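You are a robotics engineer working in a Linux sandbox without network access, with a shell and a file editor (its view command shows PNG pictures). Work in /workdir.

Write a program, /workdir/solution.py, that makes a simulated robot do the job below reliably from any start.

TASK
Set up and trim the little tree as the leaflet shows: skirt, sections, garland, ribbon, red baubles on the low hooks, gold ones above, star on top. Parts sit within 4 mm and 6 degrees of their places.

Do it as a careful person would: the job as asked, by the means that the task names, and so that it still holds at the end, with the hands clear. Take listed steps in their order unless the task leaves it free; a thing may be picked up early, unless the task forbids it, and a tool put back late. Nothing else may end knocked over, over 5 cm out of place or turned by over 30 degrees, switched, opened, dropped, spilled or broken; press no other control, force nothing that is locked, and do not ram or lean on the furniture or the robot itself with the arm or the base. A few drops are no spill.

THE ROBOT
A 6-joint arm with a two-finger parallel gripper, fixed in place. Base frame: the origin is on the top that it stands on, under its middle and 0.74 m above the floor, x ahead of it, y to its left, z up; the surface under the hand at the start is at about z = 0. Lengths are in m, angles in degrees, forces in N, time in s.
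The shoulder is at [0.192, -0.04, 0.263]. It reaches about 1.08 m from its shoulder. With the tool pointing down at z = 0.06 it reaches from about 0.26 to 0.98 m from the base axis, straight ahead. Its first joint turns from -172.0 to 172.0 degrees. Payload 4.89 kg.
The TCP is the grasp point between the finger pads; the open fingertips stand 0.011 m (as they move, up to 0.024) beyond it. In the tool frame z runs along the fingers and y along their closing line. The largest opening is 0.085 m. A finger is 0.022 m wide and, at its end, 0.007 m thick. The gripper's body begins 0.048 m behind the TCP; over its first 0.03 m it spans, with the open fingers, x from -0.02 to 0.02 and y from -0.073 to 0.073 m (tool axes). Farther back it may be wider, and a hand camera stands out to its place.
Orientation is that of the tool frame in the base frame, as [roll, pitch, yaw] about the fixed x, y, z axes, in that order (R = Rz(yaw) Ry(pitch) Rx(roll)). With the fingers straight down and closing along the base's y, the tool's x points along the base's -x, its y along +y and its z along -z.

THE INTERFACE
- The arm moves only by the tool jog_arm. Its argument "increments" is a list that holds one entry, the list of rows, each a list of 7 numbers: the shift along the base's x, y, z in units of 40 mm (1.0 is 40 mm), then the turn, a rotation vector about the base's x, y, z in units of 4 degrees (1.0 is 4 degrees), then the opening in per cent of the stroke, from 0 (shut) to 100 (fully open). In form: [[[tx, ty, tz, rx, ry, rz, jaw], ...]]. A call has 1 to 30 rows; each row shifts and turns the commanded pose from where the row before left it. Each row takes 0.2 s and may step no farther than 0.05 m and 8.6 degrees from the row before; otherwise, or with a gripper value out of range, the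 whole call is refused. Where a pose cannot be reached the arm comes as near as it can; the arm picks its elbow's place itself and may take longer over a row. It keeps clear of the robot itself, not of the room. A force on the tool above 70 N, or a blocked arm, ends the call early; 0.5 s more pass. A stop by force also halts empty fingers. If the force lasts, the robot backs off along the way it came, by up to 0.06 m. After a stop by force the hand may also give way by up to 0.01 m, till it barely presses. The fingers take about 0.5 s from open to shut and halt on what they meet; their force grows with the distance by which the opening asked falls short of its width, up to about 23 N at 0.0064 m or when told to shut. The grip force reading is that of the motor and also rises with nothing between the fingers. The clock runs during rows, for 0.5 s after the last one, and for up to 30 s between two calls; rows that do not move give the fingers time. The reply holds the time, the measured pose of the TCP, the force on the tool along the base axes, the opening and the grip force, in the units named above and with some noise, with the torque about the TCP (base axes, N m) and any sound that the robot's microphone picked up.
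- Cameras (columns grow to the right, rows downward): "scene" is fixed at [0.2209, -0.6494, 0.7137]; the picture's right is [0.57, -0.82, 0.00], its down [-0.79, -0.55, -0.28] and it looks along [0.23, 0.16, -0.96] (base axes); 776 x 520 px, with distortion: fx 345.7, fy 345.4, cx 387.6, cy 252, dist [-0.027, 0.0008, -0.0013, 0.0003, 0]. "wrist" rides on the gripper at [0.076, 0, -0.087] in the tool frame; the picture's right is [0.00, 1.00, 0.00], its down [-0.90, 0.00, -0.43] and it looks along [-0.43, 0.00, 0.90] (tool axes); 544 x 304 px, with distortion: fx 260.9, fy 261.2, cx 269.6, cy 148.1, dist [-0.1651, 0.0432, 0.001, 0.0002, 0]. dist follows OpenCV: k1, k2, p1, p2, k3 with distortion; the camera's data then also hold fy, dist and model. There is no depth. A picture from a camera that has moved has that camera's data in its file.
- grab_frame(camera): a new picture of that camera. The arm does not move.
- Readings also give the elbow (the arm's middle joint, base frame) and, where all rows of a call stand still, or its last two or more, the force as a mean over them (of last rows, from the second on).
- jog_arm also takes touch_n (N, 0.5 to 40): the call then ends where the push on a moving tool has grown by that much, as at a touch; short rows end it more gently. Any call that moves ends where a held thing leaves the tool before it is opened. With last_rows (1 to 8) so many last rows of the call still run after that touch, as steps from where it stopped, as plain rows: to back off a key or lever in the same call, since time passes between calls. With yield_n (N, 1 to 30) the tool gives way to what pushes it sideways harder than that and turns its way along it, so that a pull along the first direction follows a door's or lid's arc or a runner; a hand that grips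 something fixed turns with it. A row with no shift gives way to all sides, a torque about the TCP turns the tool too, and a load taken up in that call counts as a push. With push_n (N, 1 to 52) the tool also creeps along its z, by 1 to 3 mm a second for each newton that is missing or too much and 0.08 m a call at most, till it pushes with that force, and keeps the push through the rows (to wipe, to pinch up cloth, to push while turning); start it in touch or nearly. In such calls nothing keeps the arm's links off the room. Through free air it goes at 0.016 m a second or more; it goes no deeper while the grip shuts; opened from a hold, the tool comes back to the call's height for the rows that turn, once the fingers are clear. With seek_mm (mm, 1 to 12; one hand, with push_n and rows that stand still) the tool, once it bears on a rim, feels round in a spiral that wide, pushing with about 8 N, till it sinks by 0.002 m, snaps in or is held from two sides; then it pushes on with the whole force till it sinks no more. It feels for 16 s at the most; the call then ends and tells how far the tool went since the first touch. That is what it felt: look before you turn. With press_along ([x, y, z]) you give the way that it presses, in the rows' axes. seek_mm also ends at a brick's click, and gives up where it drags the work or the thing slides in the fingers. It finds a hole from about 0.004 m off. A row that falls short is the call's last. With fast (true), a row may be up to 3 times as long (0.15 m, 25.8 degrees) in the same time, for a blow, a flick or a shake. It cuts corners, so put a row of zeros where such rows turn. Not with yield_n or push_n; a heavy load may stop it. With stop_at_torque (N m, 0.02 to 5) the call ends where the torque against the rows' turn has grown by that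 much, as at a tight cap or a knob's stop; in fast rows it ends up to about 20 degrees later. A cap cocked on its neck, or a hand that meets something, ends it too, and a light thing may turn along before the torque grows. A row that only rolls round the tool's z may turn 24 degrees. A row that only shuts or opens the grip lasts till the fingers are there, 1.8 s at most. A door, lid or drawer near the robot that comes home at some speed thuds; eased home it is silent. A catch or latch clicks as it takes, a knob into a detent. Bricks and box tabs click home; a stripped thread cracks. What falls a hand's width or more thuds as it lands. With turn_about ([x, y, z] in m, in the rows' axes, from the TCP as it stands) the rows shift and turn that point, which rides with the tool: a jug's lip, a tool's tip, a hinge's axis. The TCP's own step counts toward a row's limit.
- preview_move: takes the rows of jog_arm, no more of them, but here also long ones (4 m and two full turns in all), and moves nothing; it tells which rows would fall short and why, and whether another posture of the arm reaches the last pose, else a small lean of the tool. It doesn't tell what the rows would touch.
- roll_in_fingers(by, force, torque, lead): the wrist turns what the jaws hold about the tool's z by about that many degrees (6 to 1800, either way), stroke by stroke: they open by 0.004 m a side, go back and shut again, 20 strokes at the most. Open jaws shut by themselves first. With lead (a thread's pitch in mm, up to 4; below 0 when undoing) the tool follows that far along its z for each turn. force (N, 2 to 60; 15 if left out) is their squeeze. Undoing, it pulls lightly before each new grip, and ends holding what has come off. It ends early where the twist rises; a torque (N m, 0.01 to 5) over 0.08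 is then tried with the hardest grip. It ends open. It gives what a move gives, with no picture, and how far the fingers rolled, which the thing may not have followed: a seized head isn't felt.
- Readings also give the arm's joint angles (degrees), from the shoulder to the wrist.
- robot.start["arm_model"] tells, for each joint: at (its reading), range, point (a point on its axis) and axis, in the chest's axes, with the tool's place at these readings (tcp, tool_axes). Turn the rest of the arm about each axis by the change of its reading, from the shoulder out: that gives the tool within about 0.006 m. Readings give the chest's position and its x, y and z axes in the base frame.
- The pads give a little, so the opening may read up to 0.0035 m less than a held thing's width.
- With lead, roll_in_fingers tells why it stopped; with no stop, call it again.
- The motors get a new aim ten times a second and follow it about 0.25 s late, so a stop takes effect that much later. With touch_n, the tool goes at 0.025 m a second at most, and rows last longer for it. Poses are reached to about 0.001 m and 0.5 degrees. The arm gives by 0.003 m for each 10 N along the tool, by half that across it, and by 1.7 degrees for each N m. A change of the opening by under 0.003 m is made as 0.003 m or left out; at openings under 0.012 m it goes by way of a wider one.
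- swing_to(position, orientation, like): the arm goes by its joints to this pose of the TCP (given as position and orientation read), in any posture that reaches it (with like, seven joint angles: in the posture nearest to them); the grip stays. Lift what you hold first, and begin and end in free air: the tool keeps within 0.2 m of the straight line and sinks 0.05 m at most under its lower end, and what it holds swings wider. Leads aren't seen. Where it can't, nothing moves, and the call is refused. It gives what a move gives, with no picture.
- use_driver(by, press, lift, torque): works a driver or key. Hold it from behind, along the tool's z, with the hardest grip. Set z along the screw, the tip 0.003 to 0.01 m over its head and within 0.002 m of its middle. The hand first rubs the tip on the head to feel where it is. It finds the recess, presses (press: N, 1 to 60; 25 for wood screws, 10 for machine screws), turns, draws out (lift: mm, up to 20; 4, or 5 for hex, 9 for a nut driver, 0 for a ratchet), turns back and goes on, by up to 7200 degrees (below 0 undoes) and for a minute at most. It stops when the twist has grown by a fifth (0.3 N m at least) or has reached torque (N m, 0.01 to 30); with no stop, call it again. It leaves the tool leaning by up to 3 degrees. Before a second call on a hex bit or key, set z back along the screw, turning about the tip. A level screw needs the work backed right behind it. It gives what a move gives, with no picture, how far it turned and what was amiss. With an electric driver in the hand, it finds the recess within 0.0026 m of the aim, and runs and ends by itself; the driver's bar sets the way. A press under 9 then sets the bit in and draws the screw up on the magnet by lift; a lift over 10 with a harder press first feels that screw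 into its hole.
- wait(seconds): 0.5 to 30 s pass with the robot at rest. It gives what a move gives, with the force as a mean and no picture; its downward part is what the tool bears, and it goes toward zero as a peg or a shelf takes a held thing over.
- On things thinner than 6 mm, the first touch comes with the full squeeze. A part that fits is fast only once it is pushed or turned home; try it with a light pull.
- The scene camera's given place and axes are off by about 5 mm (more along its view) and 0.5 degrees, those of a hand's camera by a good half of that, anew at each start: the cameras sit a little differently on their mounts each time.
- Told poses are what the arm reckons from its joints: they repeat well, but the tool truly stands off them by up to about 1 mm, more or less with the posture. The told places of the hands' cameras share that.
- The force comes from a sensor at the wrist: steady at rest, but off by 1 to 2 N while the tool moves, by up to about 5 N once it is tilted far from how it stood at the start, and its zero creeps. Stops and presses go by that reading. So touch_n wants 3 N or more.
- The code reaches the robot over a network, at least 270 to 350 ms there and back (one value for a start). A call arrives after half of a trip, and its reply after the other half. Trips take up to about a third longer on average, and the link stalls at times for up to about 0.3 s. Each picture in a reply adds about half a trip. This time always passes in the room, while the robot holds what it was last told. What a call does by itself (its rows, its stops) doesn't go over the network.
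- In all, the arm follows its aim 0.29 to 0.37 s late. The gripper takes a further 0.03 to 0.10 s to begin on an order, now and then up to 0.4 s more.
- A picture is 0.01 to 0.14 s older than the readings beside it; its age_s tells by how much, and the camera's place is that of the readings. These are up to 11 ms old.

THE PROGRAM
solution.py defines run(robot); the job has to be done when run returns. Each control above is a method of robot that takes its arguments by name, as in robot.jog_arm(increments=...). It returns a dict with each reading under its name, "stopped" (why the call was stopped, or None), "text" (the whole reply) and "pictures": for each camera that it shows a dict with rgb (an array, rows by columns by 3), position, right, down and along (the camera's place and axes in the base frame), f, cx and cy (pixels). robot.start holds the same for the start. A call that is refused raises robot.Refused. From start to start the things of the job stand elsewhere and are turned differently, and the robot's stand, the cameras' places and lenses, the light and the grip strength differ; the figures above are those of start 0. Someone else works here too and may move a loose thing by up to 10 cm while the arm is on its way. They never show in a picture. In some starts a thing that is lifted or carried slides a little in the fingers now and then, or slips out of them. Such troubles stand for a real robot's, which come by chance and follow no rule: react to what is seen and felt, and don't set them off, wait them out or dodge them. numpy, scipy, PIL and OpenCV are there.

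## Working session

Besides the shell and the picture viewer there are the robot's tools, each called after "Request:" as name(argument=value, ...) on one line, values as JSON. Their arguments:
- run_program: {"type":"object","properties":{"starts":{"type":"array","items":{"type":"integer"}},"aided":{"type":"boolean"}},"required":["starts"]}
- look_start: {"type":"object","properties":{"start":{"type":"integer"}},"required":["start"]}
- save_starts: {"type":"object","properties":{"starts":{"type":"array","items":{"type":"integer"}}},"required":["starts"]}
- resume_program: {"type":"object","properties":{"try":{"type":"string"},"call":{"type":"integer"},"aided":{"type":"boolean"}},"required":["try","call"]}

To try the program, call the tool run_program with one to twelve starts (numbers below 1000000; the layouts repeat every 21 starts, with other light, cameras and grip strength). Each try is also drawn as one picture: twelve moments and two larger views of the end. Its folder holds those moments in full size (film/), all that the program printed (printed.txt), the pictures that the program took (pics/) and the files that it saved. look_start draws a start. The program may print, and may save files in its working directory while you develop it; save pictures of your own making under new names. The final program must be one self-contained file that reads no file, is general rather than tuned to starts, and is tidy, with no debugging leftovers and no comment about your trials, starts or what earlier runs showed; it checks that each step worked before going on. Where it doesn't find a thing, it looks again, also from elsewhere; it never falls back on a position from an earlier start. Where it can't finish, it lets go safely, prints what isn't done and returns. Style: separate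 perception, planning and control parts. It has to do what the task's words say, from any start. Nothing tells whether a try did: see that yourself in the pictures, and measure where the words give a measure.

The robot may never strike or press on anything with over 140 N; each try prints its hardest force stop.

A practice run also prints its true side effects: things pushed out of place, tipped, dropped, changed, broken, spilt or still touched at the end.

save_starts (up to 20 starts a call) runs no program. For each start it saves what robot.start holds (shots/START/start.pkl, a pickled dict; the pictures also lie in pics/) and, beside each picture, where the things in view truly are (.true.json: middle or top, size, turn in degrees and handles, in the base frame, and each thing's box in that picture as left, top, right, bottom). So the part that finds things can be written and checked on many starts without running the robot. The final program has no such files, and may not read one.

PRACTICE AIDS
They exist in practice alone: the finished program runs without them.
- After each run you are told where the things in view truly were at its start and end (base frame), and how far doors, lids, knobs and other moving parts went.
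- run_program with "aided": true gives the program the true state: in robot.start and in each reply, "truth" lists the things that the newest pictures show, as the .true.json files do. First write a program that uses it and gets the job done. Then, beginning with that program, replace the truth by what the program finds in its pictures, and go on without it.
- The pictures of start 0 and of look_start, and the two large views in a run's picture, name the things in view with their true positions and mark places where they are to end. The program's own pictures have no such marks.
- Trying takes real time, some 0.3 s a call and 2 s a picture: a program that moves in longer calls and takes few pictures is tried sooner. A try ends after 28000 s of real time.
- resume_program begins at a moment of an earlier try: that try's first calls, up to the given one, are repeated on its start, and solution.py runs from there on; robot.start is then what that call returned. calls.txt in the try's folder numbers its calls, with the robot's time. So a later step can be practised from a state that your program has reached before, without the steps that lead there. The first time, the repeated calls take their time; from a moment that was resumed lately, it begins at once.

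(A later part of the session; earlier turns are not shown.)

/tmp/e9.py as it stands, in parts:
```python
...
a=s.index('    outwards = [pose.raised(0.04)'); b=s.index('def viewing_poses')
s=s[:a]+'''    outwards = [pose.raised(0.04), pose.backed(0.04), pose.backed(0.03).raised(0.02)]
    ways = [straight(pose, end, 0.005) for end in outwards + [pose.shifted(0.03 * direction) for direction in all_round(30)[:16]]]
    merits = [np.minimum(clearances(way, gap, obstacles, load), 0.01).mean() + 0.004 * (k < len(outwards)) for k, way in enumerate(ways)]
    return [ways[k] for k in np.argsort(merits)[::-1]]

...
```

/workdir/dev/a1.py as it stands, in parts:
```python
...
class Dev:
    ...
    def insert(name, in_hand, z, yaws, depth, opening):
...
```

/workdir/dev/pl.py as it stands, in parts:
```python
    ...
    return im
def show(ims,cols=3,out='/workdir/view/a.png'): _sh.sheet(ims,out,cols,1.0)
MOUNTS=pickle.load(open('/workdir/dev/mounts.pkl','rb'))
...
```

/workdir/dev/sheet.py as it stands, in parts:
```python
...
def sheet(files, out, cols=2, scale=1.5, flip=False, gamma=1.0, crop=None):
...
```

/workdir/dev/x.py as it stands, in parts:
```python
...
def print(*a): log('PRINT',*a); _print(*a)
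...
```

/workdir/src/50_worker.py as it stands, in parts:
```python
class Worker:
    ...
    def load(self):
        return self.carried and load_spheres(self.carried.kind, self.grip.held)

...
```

Request:
run_program(starts=[3000,3001,3002,3003,3004,3005,3006,3007,3008,3009,3010,3011])

```text
start 3000: the program ran to its end; ended at 1038 s after 471 calls; force stops 0; side effects: none; picture: runs/059_start3000/film.png
truly, at the start (base frame, m): little tree stand middle [0.337, -0.492, 0.047], turned 70.0 degrees; mini red bauble middle [0.184, -0.417, 0.034], turned 111.0 degrees; mini red bauble middle [0.167, -0.374, 0.034], turned 111.0 degrees; large tree section middle [0.31, -0.912, 0.047], turned 72.0 degrees; mini red bauble middle [0.151, -0.331, 0.034], turned 111.0 degrees; mini red bauble middle [0.134, -0.288, 0.034], turned 111.0 degrees; small tree section middle [0.467, -0.032, 0.05], turned 88.0 degrees; mini gold bauble middle [0.141, -0.434, 0.034], turned 111.0 degrees; mini gold bauble middle [0.124, -0.391, 0.034], turned 111.0 degrees; wired bead garland middle [0.2, -0.651, 0.005], turned 92.0 degrees; mini gold bauble middle [0.108, -0.348, 0.034], turned 111.0 degrees; mini gold bauble middle [0.091, -0.305, 0.034], turned 111.0 degrees; middle tree section middle [0.376, -0.275, 0.044], turned 95.0 degrees; wired ribbon hoop middle [0.291, -0.001, 0.009], turned 98.0 degrees; star topper middle [0.094, -0.25, 0.049], turned 111.0 degrees; little tree skirt middle [0.413, -0.66, 0.022], turned 91.0 degrees
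truly, at the end (base frame, m): mini red bauble middle [0.217, -0.491, 0.051], turned 89.0 degrees; large tree section middle [0.338, -0.492, 0.117], turned 90.0 degrees; mini red bauble middle [0.338, -0.371, 0.051], turned -180.0 degrees; mini red bauble middle [0.458, -0.493, 0.051], turned 90.0 degrees; small tree section middle [0.338, -0.491, 0.262], turned 83.0 degrees; mini gold bauble middle [0.433, -0.492, 0.125], turned 90.0 degrees; mini gold bauble middle [0.242, -0.491, 0.125], turned -91.0 degrees; wired bead garland middle [0.336, -0.49, 0.11], turned -14.0 degrees; mini gold bauble middle [0.338, -0.396, 0.125], turned 180.0 degrees; middle tree section middle [0.338, -0.492, 0.188], turned 90.0 degrees; wired ribbon hoop middle [0.339, -0.49, 0.184], turned 68.0 degrees; star topper middle [0.338, -0.492, 0.333], turned -1.0 degrees; little tree skirt middle [0.338, -0.493, 0.023], turned 86.0 degrees
The tree is set up and trimmed.

start 3001: the program ran to its end; ended at 1053 s after 423 calls; force stops 0; side effects: none; picture: runs/059_start3001/film.png
truly, at the start (base frame, m): little tree stand middle [0.312, -0.466, 0.047], turned 89.0 degrees; mini red bauble middle [0.216, -0.33, 0.034], turned 92.0 degrees; large tree section middle [0.353, -0.92, 0.047], turned 110.0 degrees; mini red bauble middle [0.215, -0.284, 0.034], turned 92.0 degrees; mini red bauble middle [0.213, -0.238, 0.034], turned 92.0 degrees; small tree section middle [0.468, -0.058, 0.05], turned 104.0 degrees; mini gold bauble middle [0.17, -0.331, 0.034], turned 92.0 degrees; wired bead garland middle [0.213, -0.661, 0.005], turned 92.0 degrees; mini gold bauble middle [0.169, -0.285, 0.034], turned 92.0 degrees; mini gold bauble middle [0.167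, -0.239, 0.034], turned 92.0 degrees; middle tree section middle [0.436, -0.28, 0.044], turned 91.0 degrees; wired ribbon hoop middle [0.285, -0.048, 0.009], turned 109.0 degrees; star topper middle [0.189, -0.188, 0.049], turned 92.0 degrees; little tree skirt middle [0.39, -0.66, 0.022], turned 86.0 degrees
truly, at the end (base frame, m): mini red bauble middle [0.219, -0.377, 0.032], turned 88.0 degrees; mini red bauble middle [0.418, -0.363, 0.051], turned -70.0 degrees; large tree section middle [0.306, -0.405, 0.117], turned 110.0 degrees; mini red bauble middle [0.348, -0.518, 0.051], turned 20.0 degrees; mini red bauble middle [0.193, -0.447, 0.051], turned -71.0 degrees; small tree section middle [0.307, -0.405, 0.262], turned 102.0 degrees; mini gold bauble middle [0.167, -0.375, 0.034], turned 90.0 degrees; mini gold bauble middle [0.167, -0.329, 0.034], turned 90.0 degrees; wired bead garland middle [0.305, -0.405, 0.11], turned 52.0 degrees; mini gold bauble middle [0.167, -0.283, 0.034], turned 90.0 degrees; mini gold bauble middle [0.167, -0.237, 0.034], turned 90.0 degrees; middle tree section middle [0.306, -0.405, 0.188], turned 110.0 degrees; wired ribbon hoop middle [0.305, -0.404, 0.184], turned -130.0 degrees; star topper middle [0.189, -0.187, 0.049], turned 90.0 degrees; little tree skirt middle [0.305, -0.406, 0.027], turned 91.0 degrees
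Trouble: there is no way to grip the red bauble 1.
Trouble: there is no way to grip the red bauble 1.
Trouble: there is no way to grip the red bauble 1.
Trouble: there is no way to grip the red bauble 1.
Giving up: the same step keeps failing.
Not in place: red bauble 1, gold bauble 1, gold bauble 2, gold bauble 3, gold bauble 4, star.

start 3002: the program ran to its end; ended at 1085 s after 485 calls; force stops 0; side effects: none; picture: runs/059_start3002/film.png
truly, at the start (base frame, m): little tree stand middle [0.297, -0.515, 0.047], turned 98.0 degrees; mini red bauble middle [0.191, -0.35, 0.034], turned 75.0 degrees; mini red bauble middle [0.202, -0.306, 0.034], turned 75.0 degrees; large tree section middle [0.374, -0.911, 0.047], turned 95.0 degrees; mini red bauble middle [0.214, -0.261, 0.034], turned 75.0 degrees; mini red bauble middle [0.226, -0.217, 0.034], turned 75.0 degrees; small tree section middle [0.469, -0.061, 0.05], turned 91.0 degrees; mini gold bauble middle [0.146, -0.339, 0.034], turned 75.0 degrees; mini gold bauble middle [0.158, -0.294, 0.034], turned 75.0 degrees; wired bead garland middle [0.204, -0.664, 0.005], turned 88.0 degrees; mini gold bauble middle [0.17, -0.25, 0.034], turned 75.0 degrees; mini gold bauble middle [0.181, -0.205, 0.034], turned 75.0 degrees; middle tree section middle [0.425, -0.272, 0.044], turned 89.0 degrees; wired ribbon hoop middle [0.253, 0.001, 0.009], turned 81.0 degrees; star topper middle [0.216, -0.162, 0.049], turned 75.0 degrees; little tree skirt middle [0.435, -0.675, 0.022], turned 90.0 degrees
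truly, at the end (base frame, m): mini red bauble middle [0.387, -0.634, 0.051], turned 0.0 degrees; mini red bauble middle [0.266, -0.514, 0.051], turned -90.0 degrees; large tree section middle [0.387, -0.514, 0.117], turned 90.0 degrees; mini red bauble middle [0.507, -0.514, 0.051], turned 90.0 degrees; mini red bauble middle [0.387, -0.393, 0.051], turned 179.0 degrees; small tree section middle [0.387, -0.514, 0.262], turned 98.0 degrees; mini gold bauble middle [0.387, -0.418, 0.125], turned 180.0 degrees; mini gold bauble middle [0.291, -0.514, 0.125], turned -90.0 degrees; wired bead garland middle [0.386, -0.513, 0.11], turned 178.0 degrees; mini gold bauble middle [0.482, -0.514, 0.125], turned 90.0 degrees; mini gold bauble middle [0.386, -0.609, 0.125], turned 0.0 degrees; middle tree section middle [0.387, -0.514, 0.188], turned 90.0 degrees; wired ribbon hoop middle [0.387, -0.513, 0.184], turned -6.0 degrees; star topper middle [0.387, -0.514, 0.333], turned 91.0 degrees; little tree skirt middle [0.387, -0.513, 0.023], turned 95.0 degrees
The tree is set up and trimmed.

start 3003: the program ran to its end; ended at 1065 s after 469 calls; force stops 0; side effects: none; picture: runs/059_start3003/film.png
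truly, at the start (base frame, m): little tree stand middle [0.369, -0.496, 0.047], turned 82.0 degrees; mini red bauble middle [0.247, -0.433, 0.034], turned 110.0 degrees; mini red bauble middle [0.232, -0.39, 0.034], turned 110.0 degrees; large tree section middle [0.298, -0.888, 0.047], turned 93.0 degrees; mini red bauble middle [0.216, -0.346, 0.034], turned 110.0 degrees; mini red bauble middle [0.2, -0.303, 0.034], turned 110.0 degrees; small tree section middle [0.47, -0.042, 0.05], turned 102.0 degrees; mini gold bauble middle [0.204, -0.449, 0.034], turned 110.0 degrees; mini gold bauble middle [0.188, -0.405, 0.034], turned 110.0 degrees; wired bead garland middle [0.204, -0.636, 0.005], turned 84.0 degrees; mini gold bauble middle [0.173, -0.362, 0.034], turned 110.0 degrees; mini gold bauble middle [0.157, -0.319, 0.034], turned 110.0 degrees; middle tree section middle [0.419, -0.277, 0.044], turned 91.0 degrees; wired ribbon hoop middle [0.302, -0.06, 0.009], turned 53.0 degrees; star topper middle [0.161, -0.264, 0.049], turned 110.0 degrees; little tree skirt middle [0.388, -0.665, 0.022], turned 84.0 degrees
truly, at the end (base frame, m): mini red bauble middle [0.276, -0.419, 0.051], turned 49.0 degrees; mini red bauble middle [0.446, -0.404, 0.051], turned -39.0 degrees; large tree section middle [0.369, -0.496, 0.117], turned 50.0 degrees; mini red bauble middle [0.462, -0.573, 0.051], turned 50.0 degrees; mini red bauble middle [0.293, -0.589, 0.051], turned -40.0 degrees; small tree section middle [0.369, -0.496, 0.262], turned 104.0 degrees; mini gold bauble middle [0.429, -0.422, 0.125], turned -39.0 degrees; mini gold bauble middle [0.295, -0.435, 0.125], turned -130.0 degrees; wired bead garland middle [0.37, -0.495, 0.11], turned 120.0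 degrees; mini gold bauble middle [0.443, -0.556, 0.125], turned 51.0 degrees; mini gold bauble middle [0.309, -0.57, 0.125], turned -39.0 degrees; middle tree section middle [0.369, -0.496, 0.188], turned 51.0 degrees; wired ribbon hoop middle [0.368, -0.496, 0.184], turned 107.0 degrees; star topper middle [0.37, -0.496, 0.333], turned -39.0 degrees; little tree skirt middle [0.369, -0.496, 0.023], turned 85.0 degrees
The tree is set up and trimmed.

start 3004: the program ran to its end; ended at 1024 s after 455 calls; force stops 0; side effects: none; picture: runs/059_start3004/film.png
truly, at the start (base frame, m): little tree stand middle [0.313, -0.498, 0.047], turned 68.0 degrees; mini red bauble middle [0.255, -0.326, 0.034], turned 88.0 degrees; mini red bauble middle [0.257, -0.281, 0.034], turned 88.0 degrees; large tree section middle [0.304, -0.911, 0.047], turned 99.0 degrees; mini red bauble middle [0.259, -0.235, 0.034], turned 88.0 degrees; mini red bauble middle [0.26, -0.189, 0.034], turned 88.0 degrees; small tree section middle [0.456, -0.054, 0.05], turned 88.0 degrees; mini gold bauble middle [0.209, -0.325, 0.034], turned 88.0 degrees; mini gold bauble middle [0.211, -0.279, 0.034], turned 88.0 degrees; wired bead garland middle [0.231, -0.659, 0.005], turned 91.0 degrees; mini gold bauble middle [0.213, -0.233, 0.034], turned 88.0 degrees; mini gold bauble middle [0.214, -0.187, 0.034], turned 88.0 degrees; middle tree section middle [0.43, -0.266, 0.044], turned 90.0 degrees; wired ribbon hoop middle [0.293, -0.023, 0.009], turned 82.0 degrees; star topper middle [0.239, -0.138, 0.049], turned 88.0 degrees; little tree skirt middle [0.408, -0.669, 0.022], turned 91.0 degrees
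truly, at the end (base frame, m): mini red bauble middle [0.235, -0.407, 0.051], turned -139.0 degrees; large tree section middle [0.313, -0.498, 0.117], turned 131.0 degrees; mini red bauble middle [0.405, -0.42, 0.051], turned 130.0 degrees; mini red bauble middle [0.392, -0.589, 0.051], turned 40.0 degrees; small tree section middle [0.313, -0.498, 0.262], turned 94.0 degrees; mini gold bauble middle [0.376, -0.57, 0.125], turned 41.0 degrees; mini gold bauble middle [0.24, -0.56, 0.125], turned -49.0 degrees; wired bead garland middle [0.314, -0.498, 0.109], turned -79.0 degrees; mini gold bauble middle [0.25, -0.426, 0.125], turned -139.0 degrees; mini gold bauble middle [0.386, -0.436, 0.125], turned 130.0 degrees; middle tree section middle [0.313, -0.498, 0.188], turned 131.0 degrees; wired ribbon hoop middle [0.313, -0.498, 0.184], turned -40.0 degrees; star topper middle [0.313, -0.497, 0.333], turned 41.0 degrees; little tree skirt middle [0.313, -0.497, 0.023], turned 85.0 degrees; bauble holder middle [0.235, -0.24, 0.014], turned 88.0 degrees
The tree is set up and trimmed.

start 3005: the program ran to its end; ended at 1062 s after 468 calls; force stops 0; side effects: none; picture: runs/059_start3005/film.png
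truly, at the start (base frame, m): little tree stand middle [0.313, -0.489, 0.047], turned 90.0 degrees; mini red bauble middle [0.213, -0.383, 0.034], turned 89.0 degrees; mini red bauble middle [0.214, -0.337, 0.034], turned 89.0 degrees; large tree section middle [0.304, -0.887, 0.047], turned 93.0 degrees; mini red bauble middle [0.215, -0.291, 0.034], turned 89.0 degrees; mini red bauble middle [0.216, -0.245, 0.034], turned 89.0 degrees; small tree section middle [0.474, -0.066, 0.05], turned 96.0 degrees; mini gold bauble middle [0.167, -0.382, 0.034], turned 89.0 degrees; mini gold bauble middle [0.168, -0.336, 0.034], turned 89.0 degrees; wired bead garland middle [0.205, -0.665, 0.005], turned 90.0 degrees; mini gold bauble middle [0.169, -0.29, 0.034], turned 89.0 degrees; mini gold bauble middle [0.17, -0.244, 0.034], turned 89.0 degrees; middle tree section middle [0.388, -0.286, 0.044], turned 82.0 degrees; wired ribbon hoop middle [0.225, -0.013, 0.009], turned 56.0 degrees; star topper middle [0.194, -0.195, 0.049], turned 89.0 degrees; little tree skirt middle [0.432, -0.662, 0.022], turned 97.0 degrees
truly, at the end (base frame, m): mini red bauble middle [0.193, -0.489, 0.051], turned 89.0 degrees; mini red bauble middle [0.313, -0.61, 0.051], turned 1.0 degrees; large tree section middle [0.313, -0.49, 0.117], turned 90.0 degrees; mini red bauble middle [0.433, -0.49, 0.051], turned 90.0 degrees; mini red bauble middle [0.313, -0.369, 0.051], turned 180.0 degrees; small tree section middle [0.314, -0.489, 0.262], turned 97.0 degrees; mini gold bauble middle [0.313, -0.585, 0.125], turned 0.0 degrees; mini gold bauble middle [0.218, -0.49, 0.125], turned -89.0 degrees; wired bead garland middle [0.313, -0.491, 0.109], turned 89.0 degrees; mini gold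 bauble middle [0.409, -0.489, 0.125], turned 90.0 degrees; mini gold bauble middle [0.314, -0.394, 0.125], turned 180.0 degrees; middle tree section middle [0.314, -0.49, 0.188], turned 90.0 degrees; wired ribbon hoop middle [0.312, -0.49, 0.184], turned 59.0 degrees; star topper middle [0.314, -0.489, 0.333], turned -90.0 degrees; little tree skirt middle [0.312, -0.489, 0.023], turned 98.0 degrees; bauble holder middle [0.192, -0.292, 0.014], turned 89.0 degrees
The tree is set up and trimmed.

start 3006: the program ran to its end; ended at 1420 s after 626 calls; force stops 0; side effects: none; picture: runs/059_start3006/film.png
truly, at the start (base frame, m): little tree stand middle [0.28, -0.55, 0.047], turned 74.0 degrees; mini red bauble middle [0.259, -0.377, 0.034], turned 105.0 degrees; mini red bauble middle [0.247, -0.332, 0.034], turned 105.0 degrees; large tree section middle [0.307, -0.967, 0.047], turned 100.0 degrees; mini red bauble middle [0.235, -0.288, 0.034], turned 105.0 degrees; mini red bauble middle [0.224, -0.243, 0.034], turned 105.0 degrees; small tree section middle [0.465, -0.083, 0.05], turned 108.0 degrees; mini gold bauble middle [0.214, -0.388, 0.034], turned 105.0 degrees; mini gold bauble middle [0.203, -0.344, 0.034], turned 105.0 degrees; wired bead garland middle [0.209, -0.718, 0.005], turned 92.0 degrees; mini gold bauble middle [0.191, -0.299, 0.034], turned 105.0 degrees; mini gold bauble middle [0.179, -0.255, 0.034], turned 105.0 degrees; middle tree section middle [0.433, -0.319, 0.044], turned 91.0 degrees; wired ribbon hoop middle [0.296, -0.083, 0.009], turned 82.0 degrees; star topper middle [0.189, -0.201, 0.049], turned 105.0 degrees; little tree skirt middle [0.435, -0.725, 0.022], turned 90.0 degrees
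truly, at the end (base frame, m): mini red bauble middle [0.401, -0.551, 0.051], turned 91.0 degrees; mini red bauble middle [0.281, -0.43, 0.051], turned 180.0 degrees; large tree section middle [0.28, -0.55, 0.117], turned 90.0 degrees; mini red bauble middle [0.28, -0.67, 0.051], turned 0.0 degrees; mini red bauble middle [0.16, -0.55, 0.051], turned -90.0 degrees; small tree section middle [0.28, -0.55, 0.262], turned 98.0 degrees; mini gold bauble middle [0.375, -0.552, 0.125], turned 88.0 degrees; mini gold bauble middle [0.282, -0.455, 0.125], turned 179.0 degrees; wired bead garland middle [0.279, -0.549, 0.109], turned -134.0 degrees; mini gold bauble middle [0.185, -0.548, 0.125], turned -91.0 degrees; mini gold bauble middle [0.278, -0.646, 0.125], turned -1.0 degrees; middle tree section middle [0.28, -0.55, 0.188], turned 89.0 degrees; wired ribbon hoop middle [0.281, -0.55, 0.184], turned 10.0 degrees; star topper middle [0.28, -0.55, 0.333], turned 180.0 degrees; little tree skirt middle [0.281, -0.549, 0.023], turned 86.0 degrees
Trouble: the skirt is not where it was.
Trouble: the skirt slipped out of the fingers.
Trouble: the gold bauble 1 slipped out of the fingers.
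The tree is set up and trimmed.

start 3007: the program ran to its end; ended at 1074 s after 477 calls; force stops 0; side effects: none; picture: runs/059_start3007/film.png
truly, at the start (base frame, m): little tree stand middle [0.373, -0.485, 0.047], turned 88.0 degrees; mini red bauble middle [0.187, -0.36, 0.034], turned 68.0 degrees; mini red bauble middle [0.205, -0.317, 0.034], turned 68.0 degrees; large tree section middle [0.324, -0.923, 0.047], turned 113.0 degrees; mini red bauble middle [0.222, -0.275, 0.034], turned 68.0 degrees; mini red bauble middle [0.24, -0.232, 0.034], turned 68.0 degrees; small tree section middle [0.456, -0.065, 0.05], turned 93.0 degrees; mini gold bauble middle [0.145, -0.343, 0.034], turned 68.0 degrees; mini gold bauble middle [0.162, -0.3, 0.034], turned 68.0 degrees; wired bead garland middle [0.217, -0.652, 0.005], turned 93.0 degrees; mini gold bauble middle [0.18, -0.257, 0.034], turned 68.0 degrees; mini gold bauble middle [0.197, -0.215, 0.034], turned 68.0 degrees; middle tree section middle [0.432, -0.27, 0.044], turned 92.0 degrees; wired ribbon hoop middle [0.303, -0.048, 0.009], turned 94.0 degrees; star topper middle [0.237, -0.177, 0.049], turned 68.0 degrees; little tree skirt middle [0.421, -0.642, 0.022], turned 90.0 degrees
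truly, at the end (base frame, m): mini red bauble middle [0.486, -0.527, 0.051], turned 70.0 degrees; mini red bauble middle [0.331, -0.598, 0.051], turned -20.0 degrees; large tree section middle [0.373, -0.485, 0.117], turned 70.0 degrees; mini red bauble middle [0.26, -0.443, 0.051], turned -111.0 degrees; mini red bauble middle [0.415, -0.372, 0.051], turned 159.0 degrees; small tree section middle [0.373, -0.485, 0.262], turned 93.0 degrees; mini gold bauble middle [0.462, -0.52, 0.125], turned 69.0 degrees; mini gold bauble middle [0.338, -0.574, 0.125], turned -22.0 degrees; wired bead garland middle [0.372, -0.485, 0.11], turned 13.0 degrees; mini gold bauble middle [0.408, -0.396, 0.125], turned 159.0 degrees; mini gold bauble middle [0.284, -0.45, 0.125], turned -112.0 degrees; middle tree section middle [0.373, -0.485, 0.188], turned 69.0 degrees; wired ribbon hoop middle [0.373, -0.488, 0.184], turned 138.0 degrees; star topper middle [0.373, -0.485, 0.333], turned 71.0 degrees; little tree skirt middle [0.373, -0.486, 0.023], turned 83.0 degrees
The tree is set up and trimmed.

start 3008: the program ran to its end; ended at 1050 s after 468 calls; force stops 0; side effects: none; picture: runs/059_start3008/film.png
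truly, at the start (base frame, m): little tree stand middle [0.333, -0.499, 0.047], turned 120.0 degrees; mini red bauble middle [0.265, -0.37, 0.034], turned 98.0 degrees; mini red bauble middle [0.258, -0.324, 0.034], turned 98.0 degrees; large tree section middle [0.304, -0.907, 0.047], turned 74.0 degrees; mini red bauble middle [0.252, -0.279, 0.034], turned 98.0 degrees; mini red bauble middle [0.246, -0.233, 0.034], turned 98.0 degrees; small tree section middle [0.448, -0.071, 0.05], turned 92.0 degrees; mini gold bauble middle [0.219, -0.376, 0.034], turned 98.0 degrees; mini gold bauble middle [0.213, -0.331, 0.034], turned 98.0 degrees; wired bead garland middle [0.21, -0.665, 0.005], turned 90.0 degrees; mini gold bauble middle [0.207, -0.285, 0.034], turned 98.0 degrees; mini gold bauble middle [0.201, -0.239, 0.034], turned 98.0 degrees; middle tree section middle [0.432, -0.281, 0.044], turned 87.0 degrees; wired ribbon hoop middle [0.22, -0.042, 0.009], turned 98.0 degrees; star topper middle [0.217, -0.187, 0.049], turned 98.0 degrees; little tree skirt middle [0.435, -0.675, 0.022], turned 90.0 degrees
truly, at the end (base frame, m): mini red bauble middle [0.212, -0.5, 0.051], turned 89.0 degrees; mini red bauble middle [0.453, -0.498, 0.051], turned 89.0 degrees; large tree section middle [0.333, -0.499, 0.117], turned 90.0 degrees; mini red bauble middle [0.331, -0.379, 0.051], turned -180.0 degrees; mini red bauble middle [0.333, -0.62, 0.051], turned 1.0 degrees; small tree section middle [0.333, -0.499, 0.262], turned 98.0 degrees; mini gold bauble middle [0.237, -0.5, 0.125], turned 92.0 degrees; mini gold bauble middle [0.332, -0.403, 0.125], turned -180.0 degrees; wired bead garland middle [0.333, -0.499, 0.109], turned 0.0 degrees; mini gold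 bauble middle [0.428, -0.498, 0.125], turned 91.0 degrees; mini gold bauble middle [0.333, -0.595, 0.125], turned 2.0 degrees; middle tree section middle [0.333, -0.499, 0.188], turned 90.0 degrees; wired ribbon hoop middle [0.332, -0.499, 0.184], turned -61.0 degrees; star topper middle [0.333, -0.499, 0.333], turned -179.0 degrees; little tree skirt middle [0.333, -0.499, 0.023], turned 90.0 degrees
The tree is set up and trimmed.

start 3009: the program ran to its end; ended at 1202 s after 519 calls; force stops 0; side effects: none; picture: runs/059_start3009/film.png
truly, at the start (base frame, m): little tree stand middle [0.376, -0.493, 0.047], turned 108.0 degrees; mini red bauble middle [0.193, -0.439, 0.034], turned 83.0 degrees; mini red bauble middle [0.199, -0.393, 0.034], turned 83.0 degrees; large tree section middle [0.278, -0.919, 0.047], turned 76.0 degrees; mini red bauble middle [0.205, -0.347, 0.034], turned 83.0 degrees; mini red bauble middle [0.211, -0.302, 0.034], turned 83.0 degrees; small tree section middle [0.461, -0.059, 0.05], turned 81.0 degrees; mini gold bauble middle [0.148, -0.433, 0.034], turned 83.0 degrees; mini gold bauble middle [0.154, -0.387, 0.034], turned 83.0 degrees; wired bead garland middle [0.207, -0.656, 0.005], turned 91.0 degrees; mini gold bauble middle [0.16, -0.341, 0.034], turned 83.0 degrees; mini gold bauble middle [0.165, -0.296, 0.034], turned 83.0 degrees; middle tree section middle [0.412, -0.275, 0.044], turned 95.0 degrees; wired ribbon hoop middle [0.239, -0.039, 0.009], turned 93.0 degrees; star topper middle [0.195, -0.249, 0.049], turned 83.0 degrees; little tree skirt middle [0.417, -0.667, 0.022], turned 86.0 degrees
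truly, at the end (base frame, m): mini red bauble middle [0.256, -0.494, 0.051], turned 91.0 degrees; mini red bauble middle [0.377, -0.614, 0.051], turned 1.0 degrees; large tree section middle [0.376, -0.494, 0.117], turned 90.0 degrees; mini red bauble middle [0.496, -0.492, 0.051], turned 90.0 degrees; mini red bauble middle [0.375, -0.373, 0.051], turned -180.0 degrees; small tree section middle [0.376, -0.493, 0.262], turned 84.0 degrees; mini gold bauble middle [0.375, -0.589, 0.125], turned -1.0 degrees; mini gold bauble middle [0.471, -0.493, 0.125], turned 91.0 degrees; wired bead garland middle [0.375, -0.493, 0.11], turned 124.0 degrees; mini gold bauble middle [0.28, -0.494, 0.125], turned -90.0 degrees; mini gold bauble middle [0.375, -0.398, 0.125], turned 180.0 degrees; middle tree section middle [0.376, -0.494, 0.188], turned 90.0 degrees; wired ribbon hoop middle [0.376, -0.493, 0.184], turned -11.0 degrees; star topper middle [0.376, -0.494, 0.333], turned -88.0 degrees; little tree skirt middle [0.376, -0.494, 0.023], turned 87.0 degrees
Trouble: the garland slipped out of the fingers.
The tree is set up and trimmed.

start 3010: the program ran to its end; ended at 984 s after 454 calls; force stops 0; side effects: none; picture: runs/059_start3010/film.png
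truly, at the start (base frame, m): little tree stand middle [0.361, -0.493, 0.047], turned 69.0 degrees; mini red bauble middle [0.143, -0.383, 0.034], turned 74.0 degrees; mini red bauble middle [0.156, -0.339, 0.034], turned 74.0 degrees; large tree section middle [0.326, -0.925, 0.047], turned 82.0 degrees; mini red bauble middle [0.168, -0.295, 0.034], turned 74.0 degrees; mini red bauble middle [0.181, -0.251, 0.034], turned 74.0 degrees; small tree section middle [0.464, -0.044, 0.05], turned 97.0 degrees; mini gold bauble middle [0.099, -0.37, 0.034], turned 74.0 degrees; mini gold bauble middle [0.111, -0.326, 0.034], turned 74.0 degrees; wired bead garland middle [0.233, -0.674, 0.005], turned 79.0 degrees; mini gold bauble middle [0.124, -0.282, 0.034], turned 74.0 degrees; mini gold bauble middle [0.137, -0.238, 0.034], turned 74.0 degrees; middle tree section middle [0.429, -0.285, 0.044], turned 87.0 degrees; wired ribbon hoop middle [0.303, -0.014, 0.009], turned 86.0 degrees; star topper middle [0.173, -0.196, 0.049], turned 74.0 degrees; little tree skirt middle [0.444, -0.669, 0.022], turned 85.0 degrees
truly, at the end (base frame, m): mini red bauble middle [0.242, -0.473, 0.051], turned -98.0 degrees; mini red bauble middle [0.34, -0.612, 0.051], turned -10.0 degrees; large tree section middle [0.361, -0.493, 0.117], turned 80.0 degrees; mini red bauble middle [0.381, -0.375, 0.051], turned 169.0 degrees; mini red bauble middle [0.479, -0.514, 0.051], turned 80.0 degrees; small tree section middle [0.36, -0.493, 0.262], turned 103.0 degrees; mini gold bauble middle [0.377, -0.4, 0.125], turned 170.0 degrees; mini gold bauble middle [0.455, -0.51, 0.125], turned 80.0 degrees; wired bead garland middle [0.361, -0.493, 0.11], turned 69.0 degrees; mini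 gold bauble middle [0.267, -0.477, 0.125], turned -101.0 degrees; mini gold bauble middle [0.344, -0.588, 0.125], turned -10.0 degrees; middle tree section middle [0.361, -0.494, 0.188], turned 80.0 degrees; wired ribbon hoop middle [0.362, -0.493, 0.184], turned 19.0 degrees; star topper middle [0.361, -0.493, 0.333], turned -96.0 degrees; little tree skirt middle [0.361, -0.494, 0.023], turned 93.0 degrees
The tree is set up and trimmed.

start 3011: the program ran to its end; ended at 1033 s after 460 calls; force stops 0; side effects: none; picture: runs/059_start3011/film.png
truly, at the start (base frame, m): little tree stand middle [0.303, -0.505, 0.047], turned 80.0 degrees; mini red bauble middle [0.139, -0.387, 0.034], turned 66.0 degrees; mini red bauble middle [0.157, -0.345, 0.034], turned 66.0 degrees; large tree section middle [0.355, -0.887, 0.047], turned 95.0 degrees; mini red bauble middle [0.176, -0.302, 0.034], turned 66.0 degrees; mini red bauble middle [0.194, -0.26, 0.034], turned 66.0 degrees; small tree section middle [0.465, -0.054, 0.05], turned 93.0 degrees; mini gold bauble middle [0.097, -0.368, 0.034], turned 66.0 degrees; mini gold bauble middle [0.115, -0.326, 0.034], turned 66.0 degrees; wired bead garland middle [0.21, -0.665, 0.005], turned 90.0 degrees; mini gold bauble middle [0.133, -0.284, 0.034], turned 66.0 degrees; mini gold bauble middle [0.152, -0.242, 0.034], turned 66.0 degrees; middle tree section middle [0.381, -0.27, 0.044], turned 88.0 degrees; wired ribbon hoop middle [0.28, -0.069, 0.009], turned 73.0 degrees; star topper middle [0.193, -0.205, 0.049], turned 66.0 degrees; little tree skirt middle [0.435, -0.675, 0.022], turned 90.0 degrees
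truly, at the end (base frame, m): mini red bauble middle [0.184, -0.525, 0.051], turned -78.0 degrees; mini red bauble middle [0.422, -0.484, 0.051], turned 100.0 degrees; large tree section middle [0.303, -0.505, 0.117], turned 100.0 degrees; mini red bauble middle [0.282, -0.386, 0.051], turned -170.0 degrees; small tree section middle [0.303, -0.504, 0.262], turned 93.0 degrees; mini gold bauble middle [0.286, -0.41, 0.125], turned -171.0 degrees; wired bead garland middle [0.302, -0.505, 0.109], turned 86.0 degrees; mini gold bauble middle [0.208, -0.521, 0.125], turned -80.0 degrees; mini gold bauble middle [0.397, -0.488, 0.125], turned 99.0 degrees; middle tree section middle [0.303, -0.504, 0.188], turned 100.0 degrees; wired ribbon hoop middle [0.303, -0.505, 0.184], turned -157.0 degrees; star topper middle [0.303, -0.504, 0.333], turned 99.0 degrees; little tree skirt middle [0.304, -0.503, 0.023], turned 94.0 degrees
The tree is set up and trimmed.
```

View /workdir/runs/059_start3001/film.png

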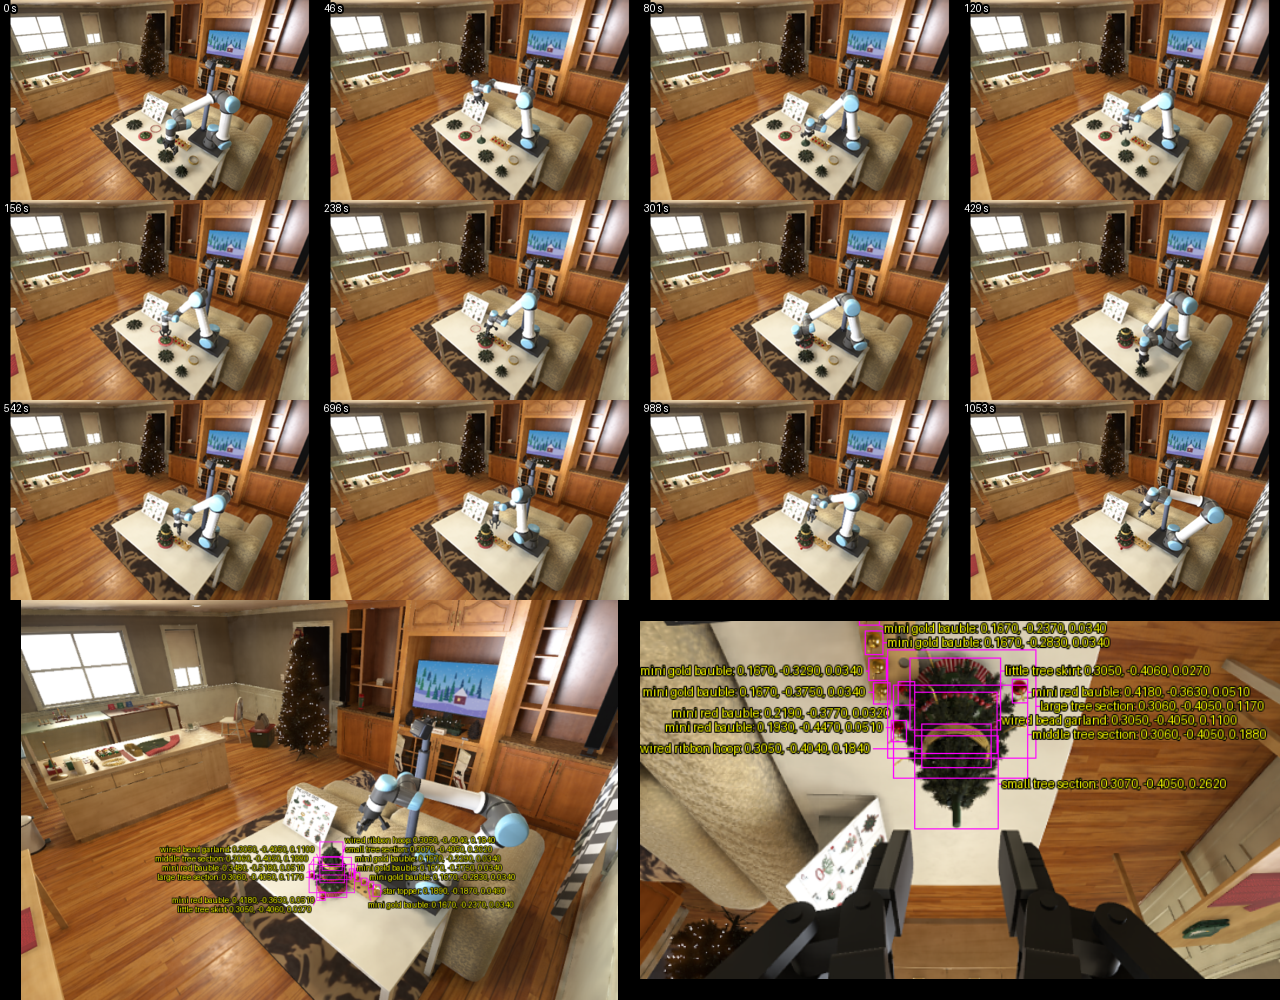

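```bash
cd /workdir && ls runs/059_start3001 runs/059_start3001/film; ls runs/059_start3001/pics | head -30; head -60 runs/059_start3001/calls.txt
```

```text
runs/059_start3001:
calls.txt
film
film.png
pics
printed.txt
solution.py

runs/059_start3001/film:
00_0s.png
01_46s.png
02_80s.png
03_120s.png
04_156s.png
05_238s.png
06_301s.png
07_429s.png
08_542s.png
09_696s.png
10_988s.png
11_1053s.png
000_scene.json
000_scene.png
000_wrist.json
000_wrist.png
005_wrist.json
005_wrist.png
008_wrist.json
008_wrist.png
012_wrist.json
012_wrist.png
018_wrist.json
018_wrist.png
021_wrist.json
021_wrist.png
027_wrist.json
027_wrist.png
032_wrist.json
032_wrist.png
036_wrist.json
036_wrist.png
039_wrist.json
039_wrist.png
044_wrist.json
044_wrist.png
048_wrist.json
048_wrist.png
054_wrist.json
054_wrist.png
058_wrist.json
058_wrist.png
1 1.8 s jog_arm
2 2.1 s preview_move
3 7.6 s jog_arm
4 7.9 s grab_frame
5 8.5 s preview_move
6 11.8 s jog_arm
7 12.1 s grab_frame
8 12.7 s preview_move
9 16.2 s jog_arm
10 16.4 s grab_frame
11 39.9 s preview_move
12 46.4 s jog_arm
13 47.7 s wait
14 48.0 s grab_frame
15 48.6 s preview_move
16 51.2 s jog_arm
17 51.5 s grab_frame
18 52.3 s preview_move
19 56.0 s jog_arm
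20 57.3 s wait
21 57.7 s grab_frame
22 58.3 s preview_move
23 62.4 s jog_arm
24 63.7 s wait
25 64.0 s grab_frame
26 64.6 s preview_move
27 68.5 s jog_arm
28 68.8 s grab_frame
29 69.4 s preview_move
30 72.7 s jog_arm
31 73.0 s grab_frame
32 73.7 s preview_move
33 75.7 s jog_arm
34 77.0 s wait
35 77.3 s grab_frame
36 78.4 s preview_move
37 80.2 s jog_arm
38 80.5 s grab_frame
39 81.6 s preview_move
40 88.5 s jog_arm
41 90.6 s jog_arm
42 91.8 s wait
43 92.2 s grab_frame
44 92.7 s preview_move
45 96.8 s jog_arm
46 97.1 s grab_frame
47 97.7 s preview_move
48 101.8 s jog_arm
49 102.1 s grab_frame
50 102.7 s preview_move
51 106.0 s jog_arm
52 106.3 s grab_frame
53 119.6 s preview_move
54 122.2 s jog_arm
55 122.5 s grab_frame
56 124.8 s preview_move
57 125.2 s preview_move
58 127.9 s jog_arm
59 128.2 s grab_frame
60 130.7 s jog_arm
```

```bash
cd /workdir && python3 - <<'EOF'
import sys,glob,cv2
sys.path.insert(0,'dev'); import sheet
fs=sorted(glob.glob('runs/059_start3001/pics/*_wrist.png'))[:20]
ims=[]
for f in fs:
    im=cv2.imread(f); cv2.putText(im,f.split('/')[-1],(4,20),0,0.7,(255,0,255),2); ims.append(im)
sheet.sheet(ims,'view/a.png',4,0.7)
EOF
```

```text
(no output)
```

View /workdir/view/a.png

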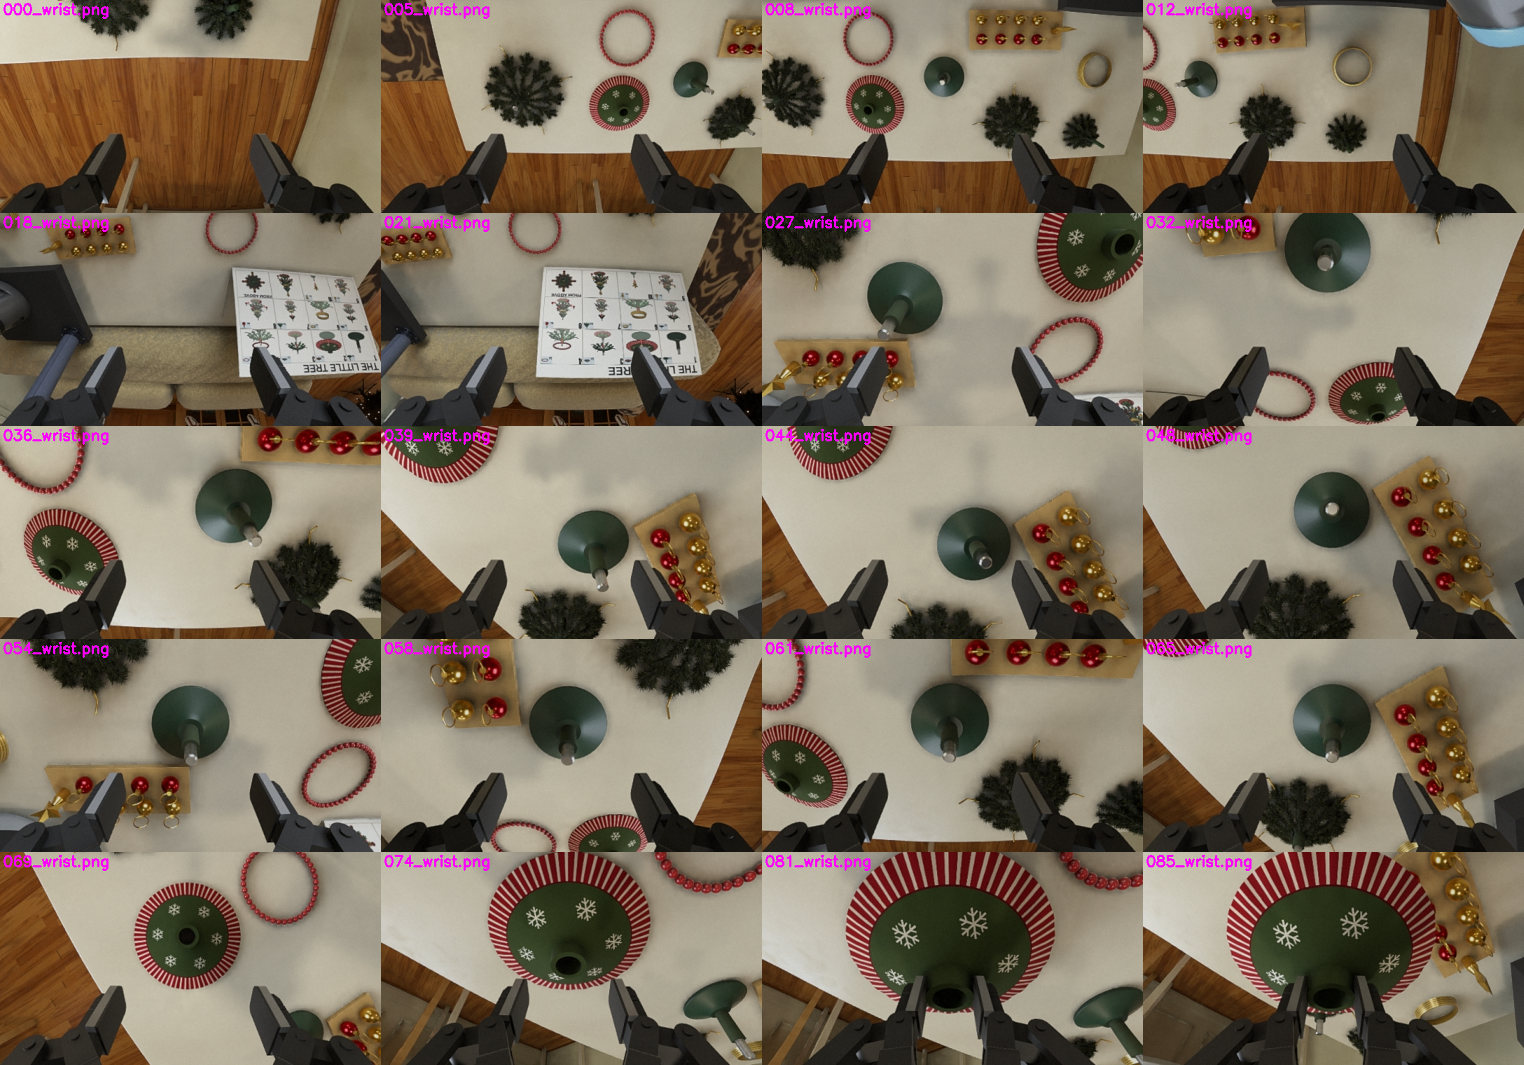

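```bash
cd /workdir && cat > /tmp/t34.py <<'EOF'
import glob,pickle,numpy as np,re,os
seen=set(); tot=0
for run in sorted(glob.glob('/workdir/runs/0*')):
    fs=sorted(glob.glob(run+'/p0*.pkl'))
    if not fs or 'survey' not in fs[0]: continue
    st=int(run.split('start')[1])
    first={}; mv={}
    for f in fs[:22]:
        try: tr=pickle.load(open(f,'rb')).get('truth') or []
        except Exception: continue
        for t in tr:
            n=t['name']
            if 'mini' in n: continue
            c=np.array(t['centre']); first.setdefault(n,c)
            d=np.linalg.norm(c-first[n])
            if d>0.02 and abs(c[2]-first[n][2])<0.001 and n not in mv and not ('skirt' in n and np.linalg.norm((c-first.get('little tree stand',c))[:2])<0.11): mv[n]=(os.path.basename(f)[:30],first[n][:2].round(3),c[:2].round(3),round(d,3))
    if st in seen and not mv: continue
    if st not in seen: tot+=1
    seen.add(st)
    if mv: print(run.split('/')[-1],st%21,mv)
print(tot)
EOF
python3 /tmp/t34.py 2>&1 | sed 's/array//g; s/np.float64//g; s/little tree //g'
```

```text
019_start0 0 {'skirt': ('p013_skirt_stack_locate.pkl', ([ 0.388, -0.665]), ([ 0.378, -0.632]), (0.034))}
023_start22 1 {'stand': ('p006_survey_build_survey.pkl', ([ 0.313, -0.498]), ([ 0.258, -0.473]), (0.06))}
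023_start23 2 {'stand': ('p006_survey_build_survey.pkl', ([ 0.313, -0.489]), ([ 0.373, -0.526]), (0.07))}
023_start26 5 {'skirt': ('p011_skirt_bring_to_tree_take.', ([ 0.435, -0.675]), ([ 0.451, -0.727]), (0.054))}
023_start27 6 {'skirt': ('p016_dropskirt_do_step__wd.pkl', ([ 0.417, -0.667]), ([ 0.402, -0.635]), (0.035))}
038_start56 14 {'large tree section': ('p018_large_build_check_tree.pk', ([ 0.341, -0.907]), ([ 0.324, -0.927]), (0.026))}
039_start67 4 {'skirt': ('p013_skirt_build_check_tree.pk', ([ 0.422, -0.641]), ([ 0.4  , -0.619]), (0.031))}
039_start70 7 {'stand': ('p006_stand_fit_survey.pkl', ([ 0.361, -0.493]), ([ 0.334, -0.536]), (0.051))}
040_start93 9 {'stand': ('p006_stand_fit_survey.pkl', ([ 0.292, -0.491]), ([ 0.354, -0.521]), (0.069))}
044_start104 20 {'skirt': ('p013_skirt_build_check_tree.pk', ([ 0.435, -0.675]), ([ 0.407, -0.623]), (0.059))}
045_start107 2 {'skirt': ('p013_skirt_build_check_tree.pk', ([ 0.432, -0.662]), ([ 0.414, -0.608]), (0.057))}
045_start108 3 {'skirt': ('p013_skirt_build_check_tree.pk', ([ 0.435, -0.725]), ([ 0.387, -0.662]), (0.079))}
045_start110 5 {'skirt': ('p013_skirt_build_check_tree.pk', ([ 0.435, -0.675]), ([ 0.437, -0.64 ]), (0.035))}
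046_start112 7 {'skirt': ('p013_skirt_build_check_tree.pk', ([ 0.444, -0.668]), ([ 0.461, -0.651]), (0.024))}
046_start113 8 {'skirt': ('p013_skirt_build_check_tree.pk', ([ 0.435, -0.675]), ([ 0.393, -0.662]), (0.044))}
047_start3 3 {'small tree section': ('p022_small_take_gauge.pkl', ([ 0.465, -0.083]), ([ 0.479, -0.154]), (0.072))}
048_start3 3 {'small tree section': ('p020_small_take_gauge.pkl', ([ 0.465, -0.083]), ([ 0.482, -0.094]), (0.02))}
048_start4 4 {'small tree section': ('p013_small_locate_sight.pkl', ([ 0.456, -0.065]), ([ 0.393, -0.023]), (0.076))}
051_start137 11 {'skirt': ('p011_skirt_take_close_on.pkl', ([ 0.435, -0.675]), ([ 0.477, -0.738]), (0.076))}
051_start139 13 {'skirt': ('p013_skirt_build_check_tree.pk', ([ 0.435, -0.675]), ([ 0.391, -0.66 ]), (0.046))}
051_start142 16 {'skirt': ('p011_skirt_take_close_on.pkl', ([ 0.416, -0.661]), ([ 0.452, -0.579]), (0.09))}
055_start150 3 {'skirt': ('p011_skirt_take_close_on.pkl', ([ 0.435, -0.725]), ([ 0.468, -0.666]), (0.068))}
055_start155 8 {'skirt': ('p012_skirt_build_check_tree.pk', ([ 0.435, -0.675]), ([ 0.446, -0.595]), (0.081))}
055_start160 13 {'stand': ('p006_stand_fit_survey.pkl', ([ 0.281, -0.496]), ([ 0.331, -0.534]), (0.063))}
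116
```

```bash
cd /workdir && cat dev/off.py; cat dev/lib.py | head -30; ls dev; nproc
```

```text
exec(open('/workdir/dev/pl.py').read())
import re
class FakeArm:
    def __init__(s,hand,gap): s.pose=s.aim=hand; s.gap=s.opening=gap
    def can_follow(s,*a): return True
def job_at(run,n=-1):
    fs=sorted(glob.glob(f'/workdir/runs/{run}/p*.pkl')); n=n if n>0 else len(fs)+1+n
    P,tray,hand,held,d=state(run,n)
    j=Job.__new__(Job); j.scene=Scene(); j.camera=Camera(Frame(*d['mount']),d['white']); j.ground=0; j.carried=None; j.spent=set(); j.tried=Counter(); j.arm=FakeArm(hand,d['gap'])
    l=[x for x in open(f'/workdir/runs/{run}/log.txt') if x.startswith('leaflet (')][0]; v=[float(x) for x in re.findall(r'-?\d+\.\d*',l)]; j.scene.leaflet=upright(v[:3],v[3]); j.scene.tray=tray
    for k,p in P.items():
        q=j.scene.parts[k]; q.frame,q.fitted=p.frame,p.fitted
        if q.seat is not None and np.linalg.norm((tray@q.seat).p-q.frame.p)>0.004: q.seat=None
        if q.kind in BAUBLES and q.fitted: q.hook=int(np.argmin([np.linalg.norm(hung_frame(P[TIER[q.kind]],h).p-q.frame.p) for h in range(4)]))
    P0=state(run,10)[0]; j.scene.places=[P0[k].frame.p for k in ('skirt',)+SECTIONS+RINGS if P[k].fitted]
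    j.held=held; j.d=d
    return j
import glob
_src=''.join(open(f).read() for f in sorted(glob.glob('/workdir/src/*.py')))
exec(compile(_src,'/workdir/dev/_all.py','exec'))
open('/workdir/dev/_all.py','w').write(_src)
np.set_printoptions(precision=4,suppress=True,linewidth=200)
import json,pickle
from scipy import optimize
def truth_parts(T):
    P={}; n={'red':0,'gold':0}
    for t in T:
        nm=t['name']
        if 'holder' in nm: continue
        k=[k for k in ('stand','skirt','large','middle','small','garland','ribbon','star','red','gold') if k in nm.split()][0]
        c=np.array(t['centre']); kind=k
        z={'large':0.0465,'middle':0.0435,'small':0.0495,'garland':0.005}.get(k,t['size'][2]/2)
        if k in n: n[k]+=1; k=k+' '+str(n[k])
        P[k]=Part(k,kind,upright(c-z*UP,t['yaw']))
    return P
def layout(i):
    T=json.load(open(f'/workdir/shots/{i}/pics/000_scene.true.json'))['things']
    P=truth_parts(T); s=P['star'].frame
    tray=upright(s.p-s.R@TRAY_STAR,s.yaw)
    P={k:v for k,v in P.items() if v.kind not in BAUBLES}
    for kind in BAUBLES:
        for j,seat in enumerate(POCKETS[4*(kind=='gold'):][:4]):
            nm=f'{kind} {j+1}'; P[nm]=Part(nm,kind,tray@upright(seat))
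    return P,tray
_all.py
a1.py
a2.py
base.py
drop.py
e1.py
e2.py
e3.py
e4.py
e5.py
e6.py
e7.py
e8.py
e9.py
ed.py
fin.py
gauge.pkl
geo.py
land.py
lib.py
mk.sh
mock.py
mounts.pkl
off.py
pl.py
rect.py
rs.py
self.pkl
sheet.py
slips.py
state.py
sum.sh
t.py
t1.py
t2.py
t_cost.py
t_gauge.py
t_loop.py
t_meas.py
t_plan.py
t_plan2.py
t_prev.py
t_sec.py
t_self.py
t_self2.py
t_self3.py
t_self4.py
t_self5.py
t_star.py
tip.py
tr.py
x.py
y.py
2
```

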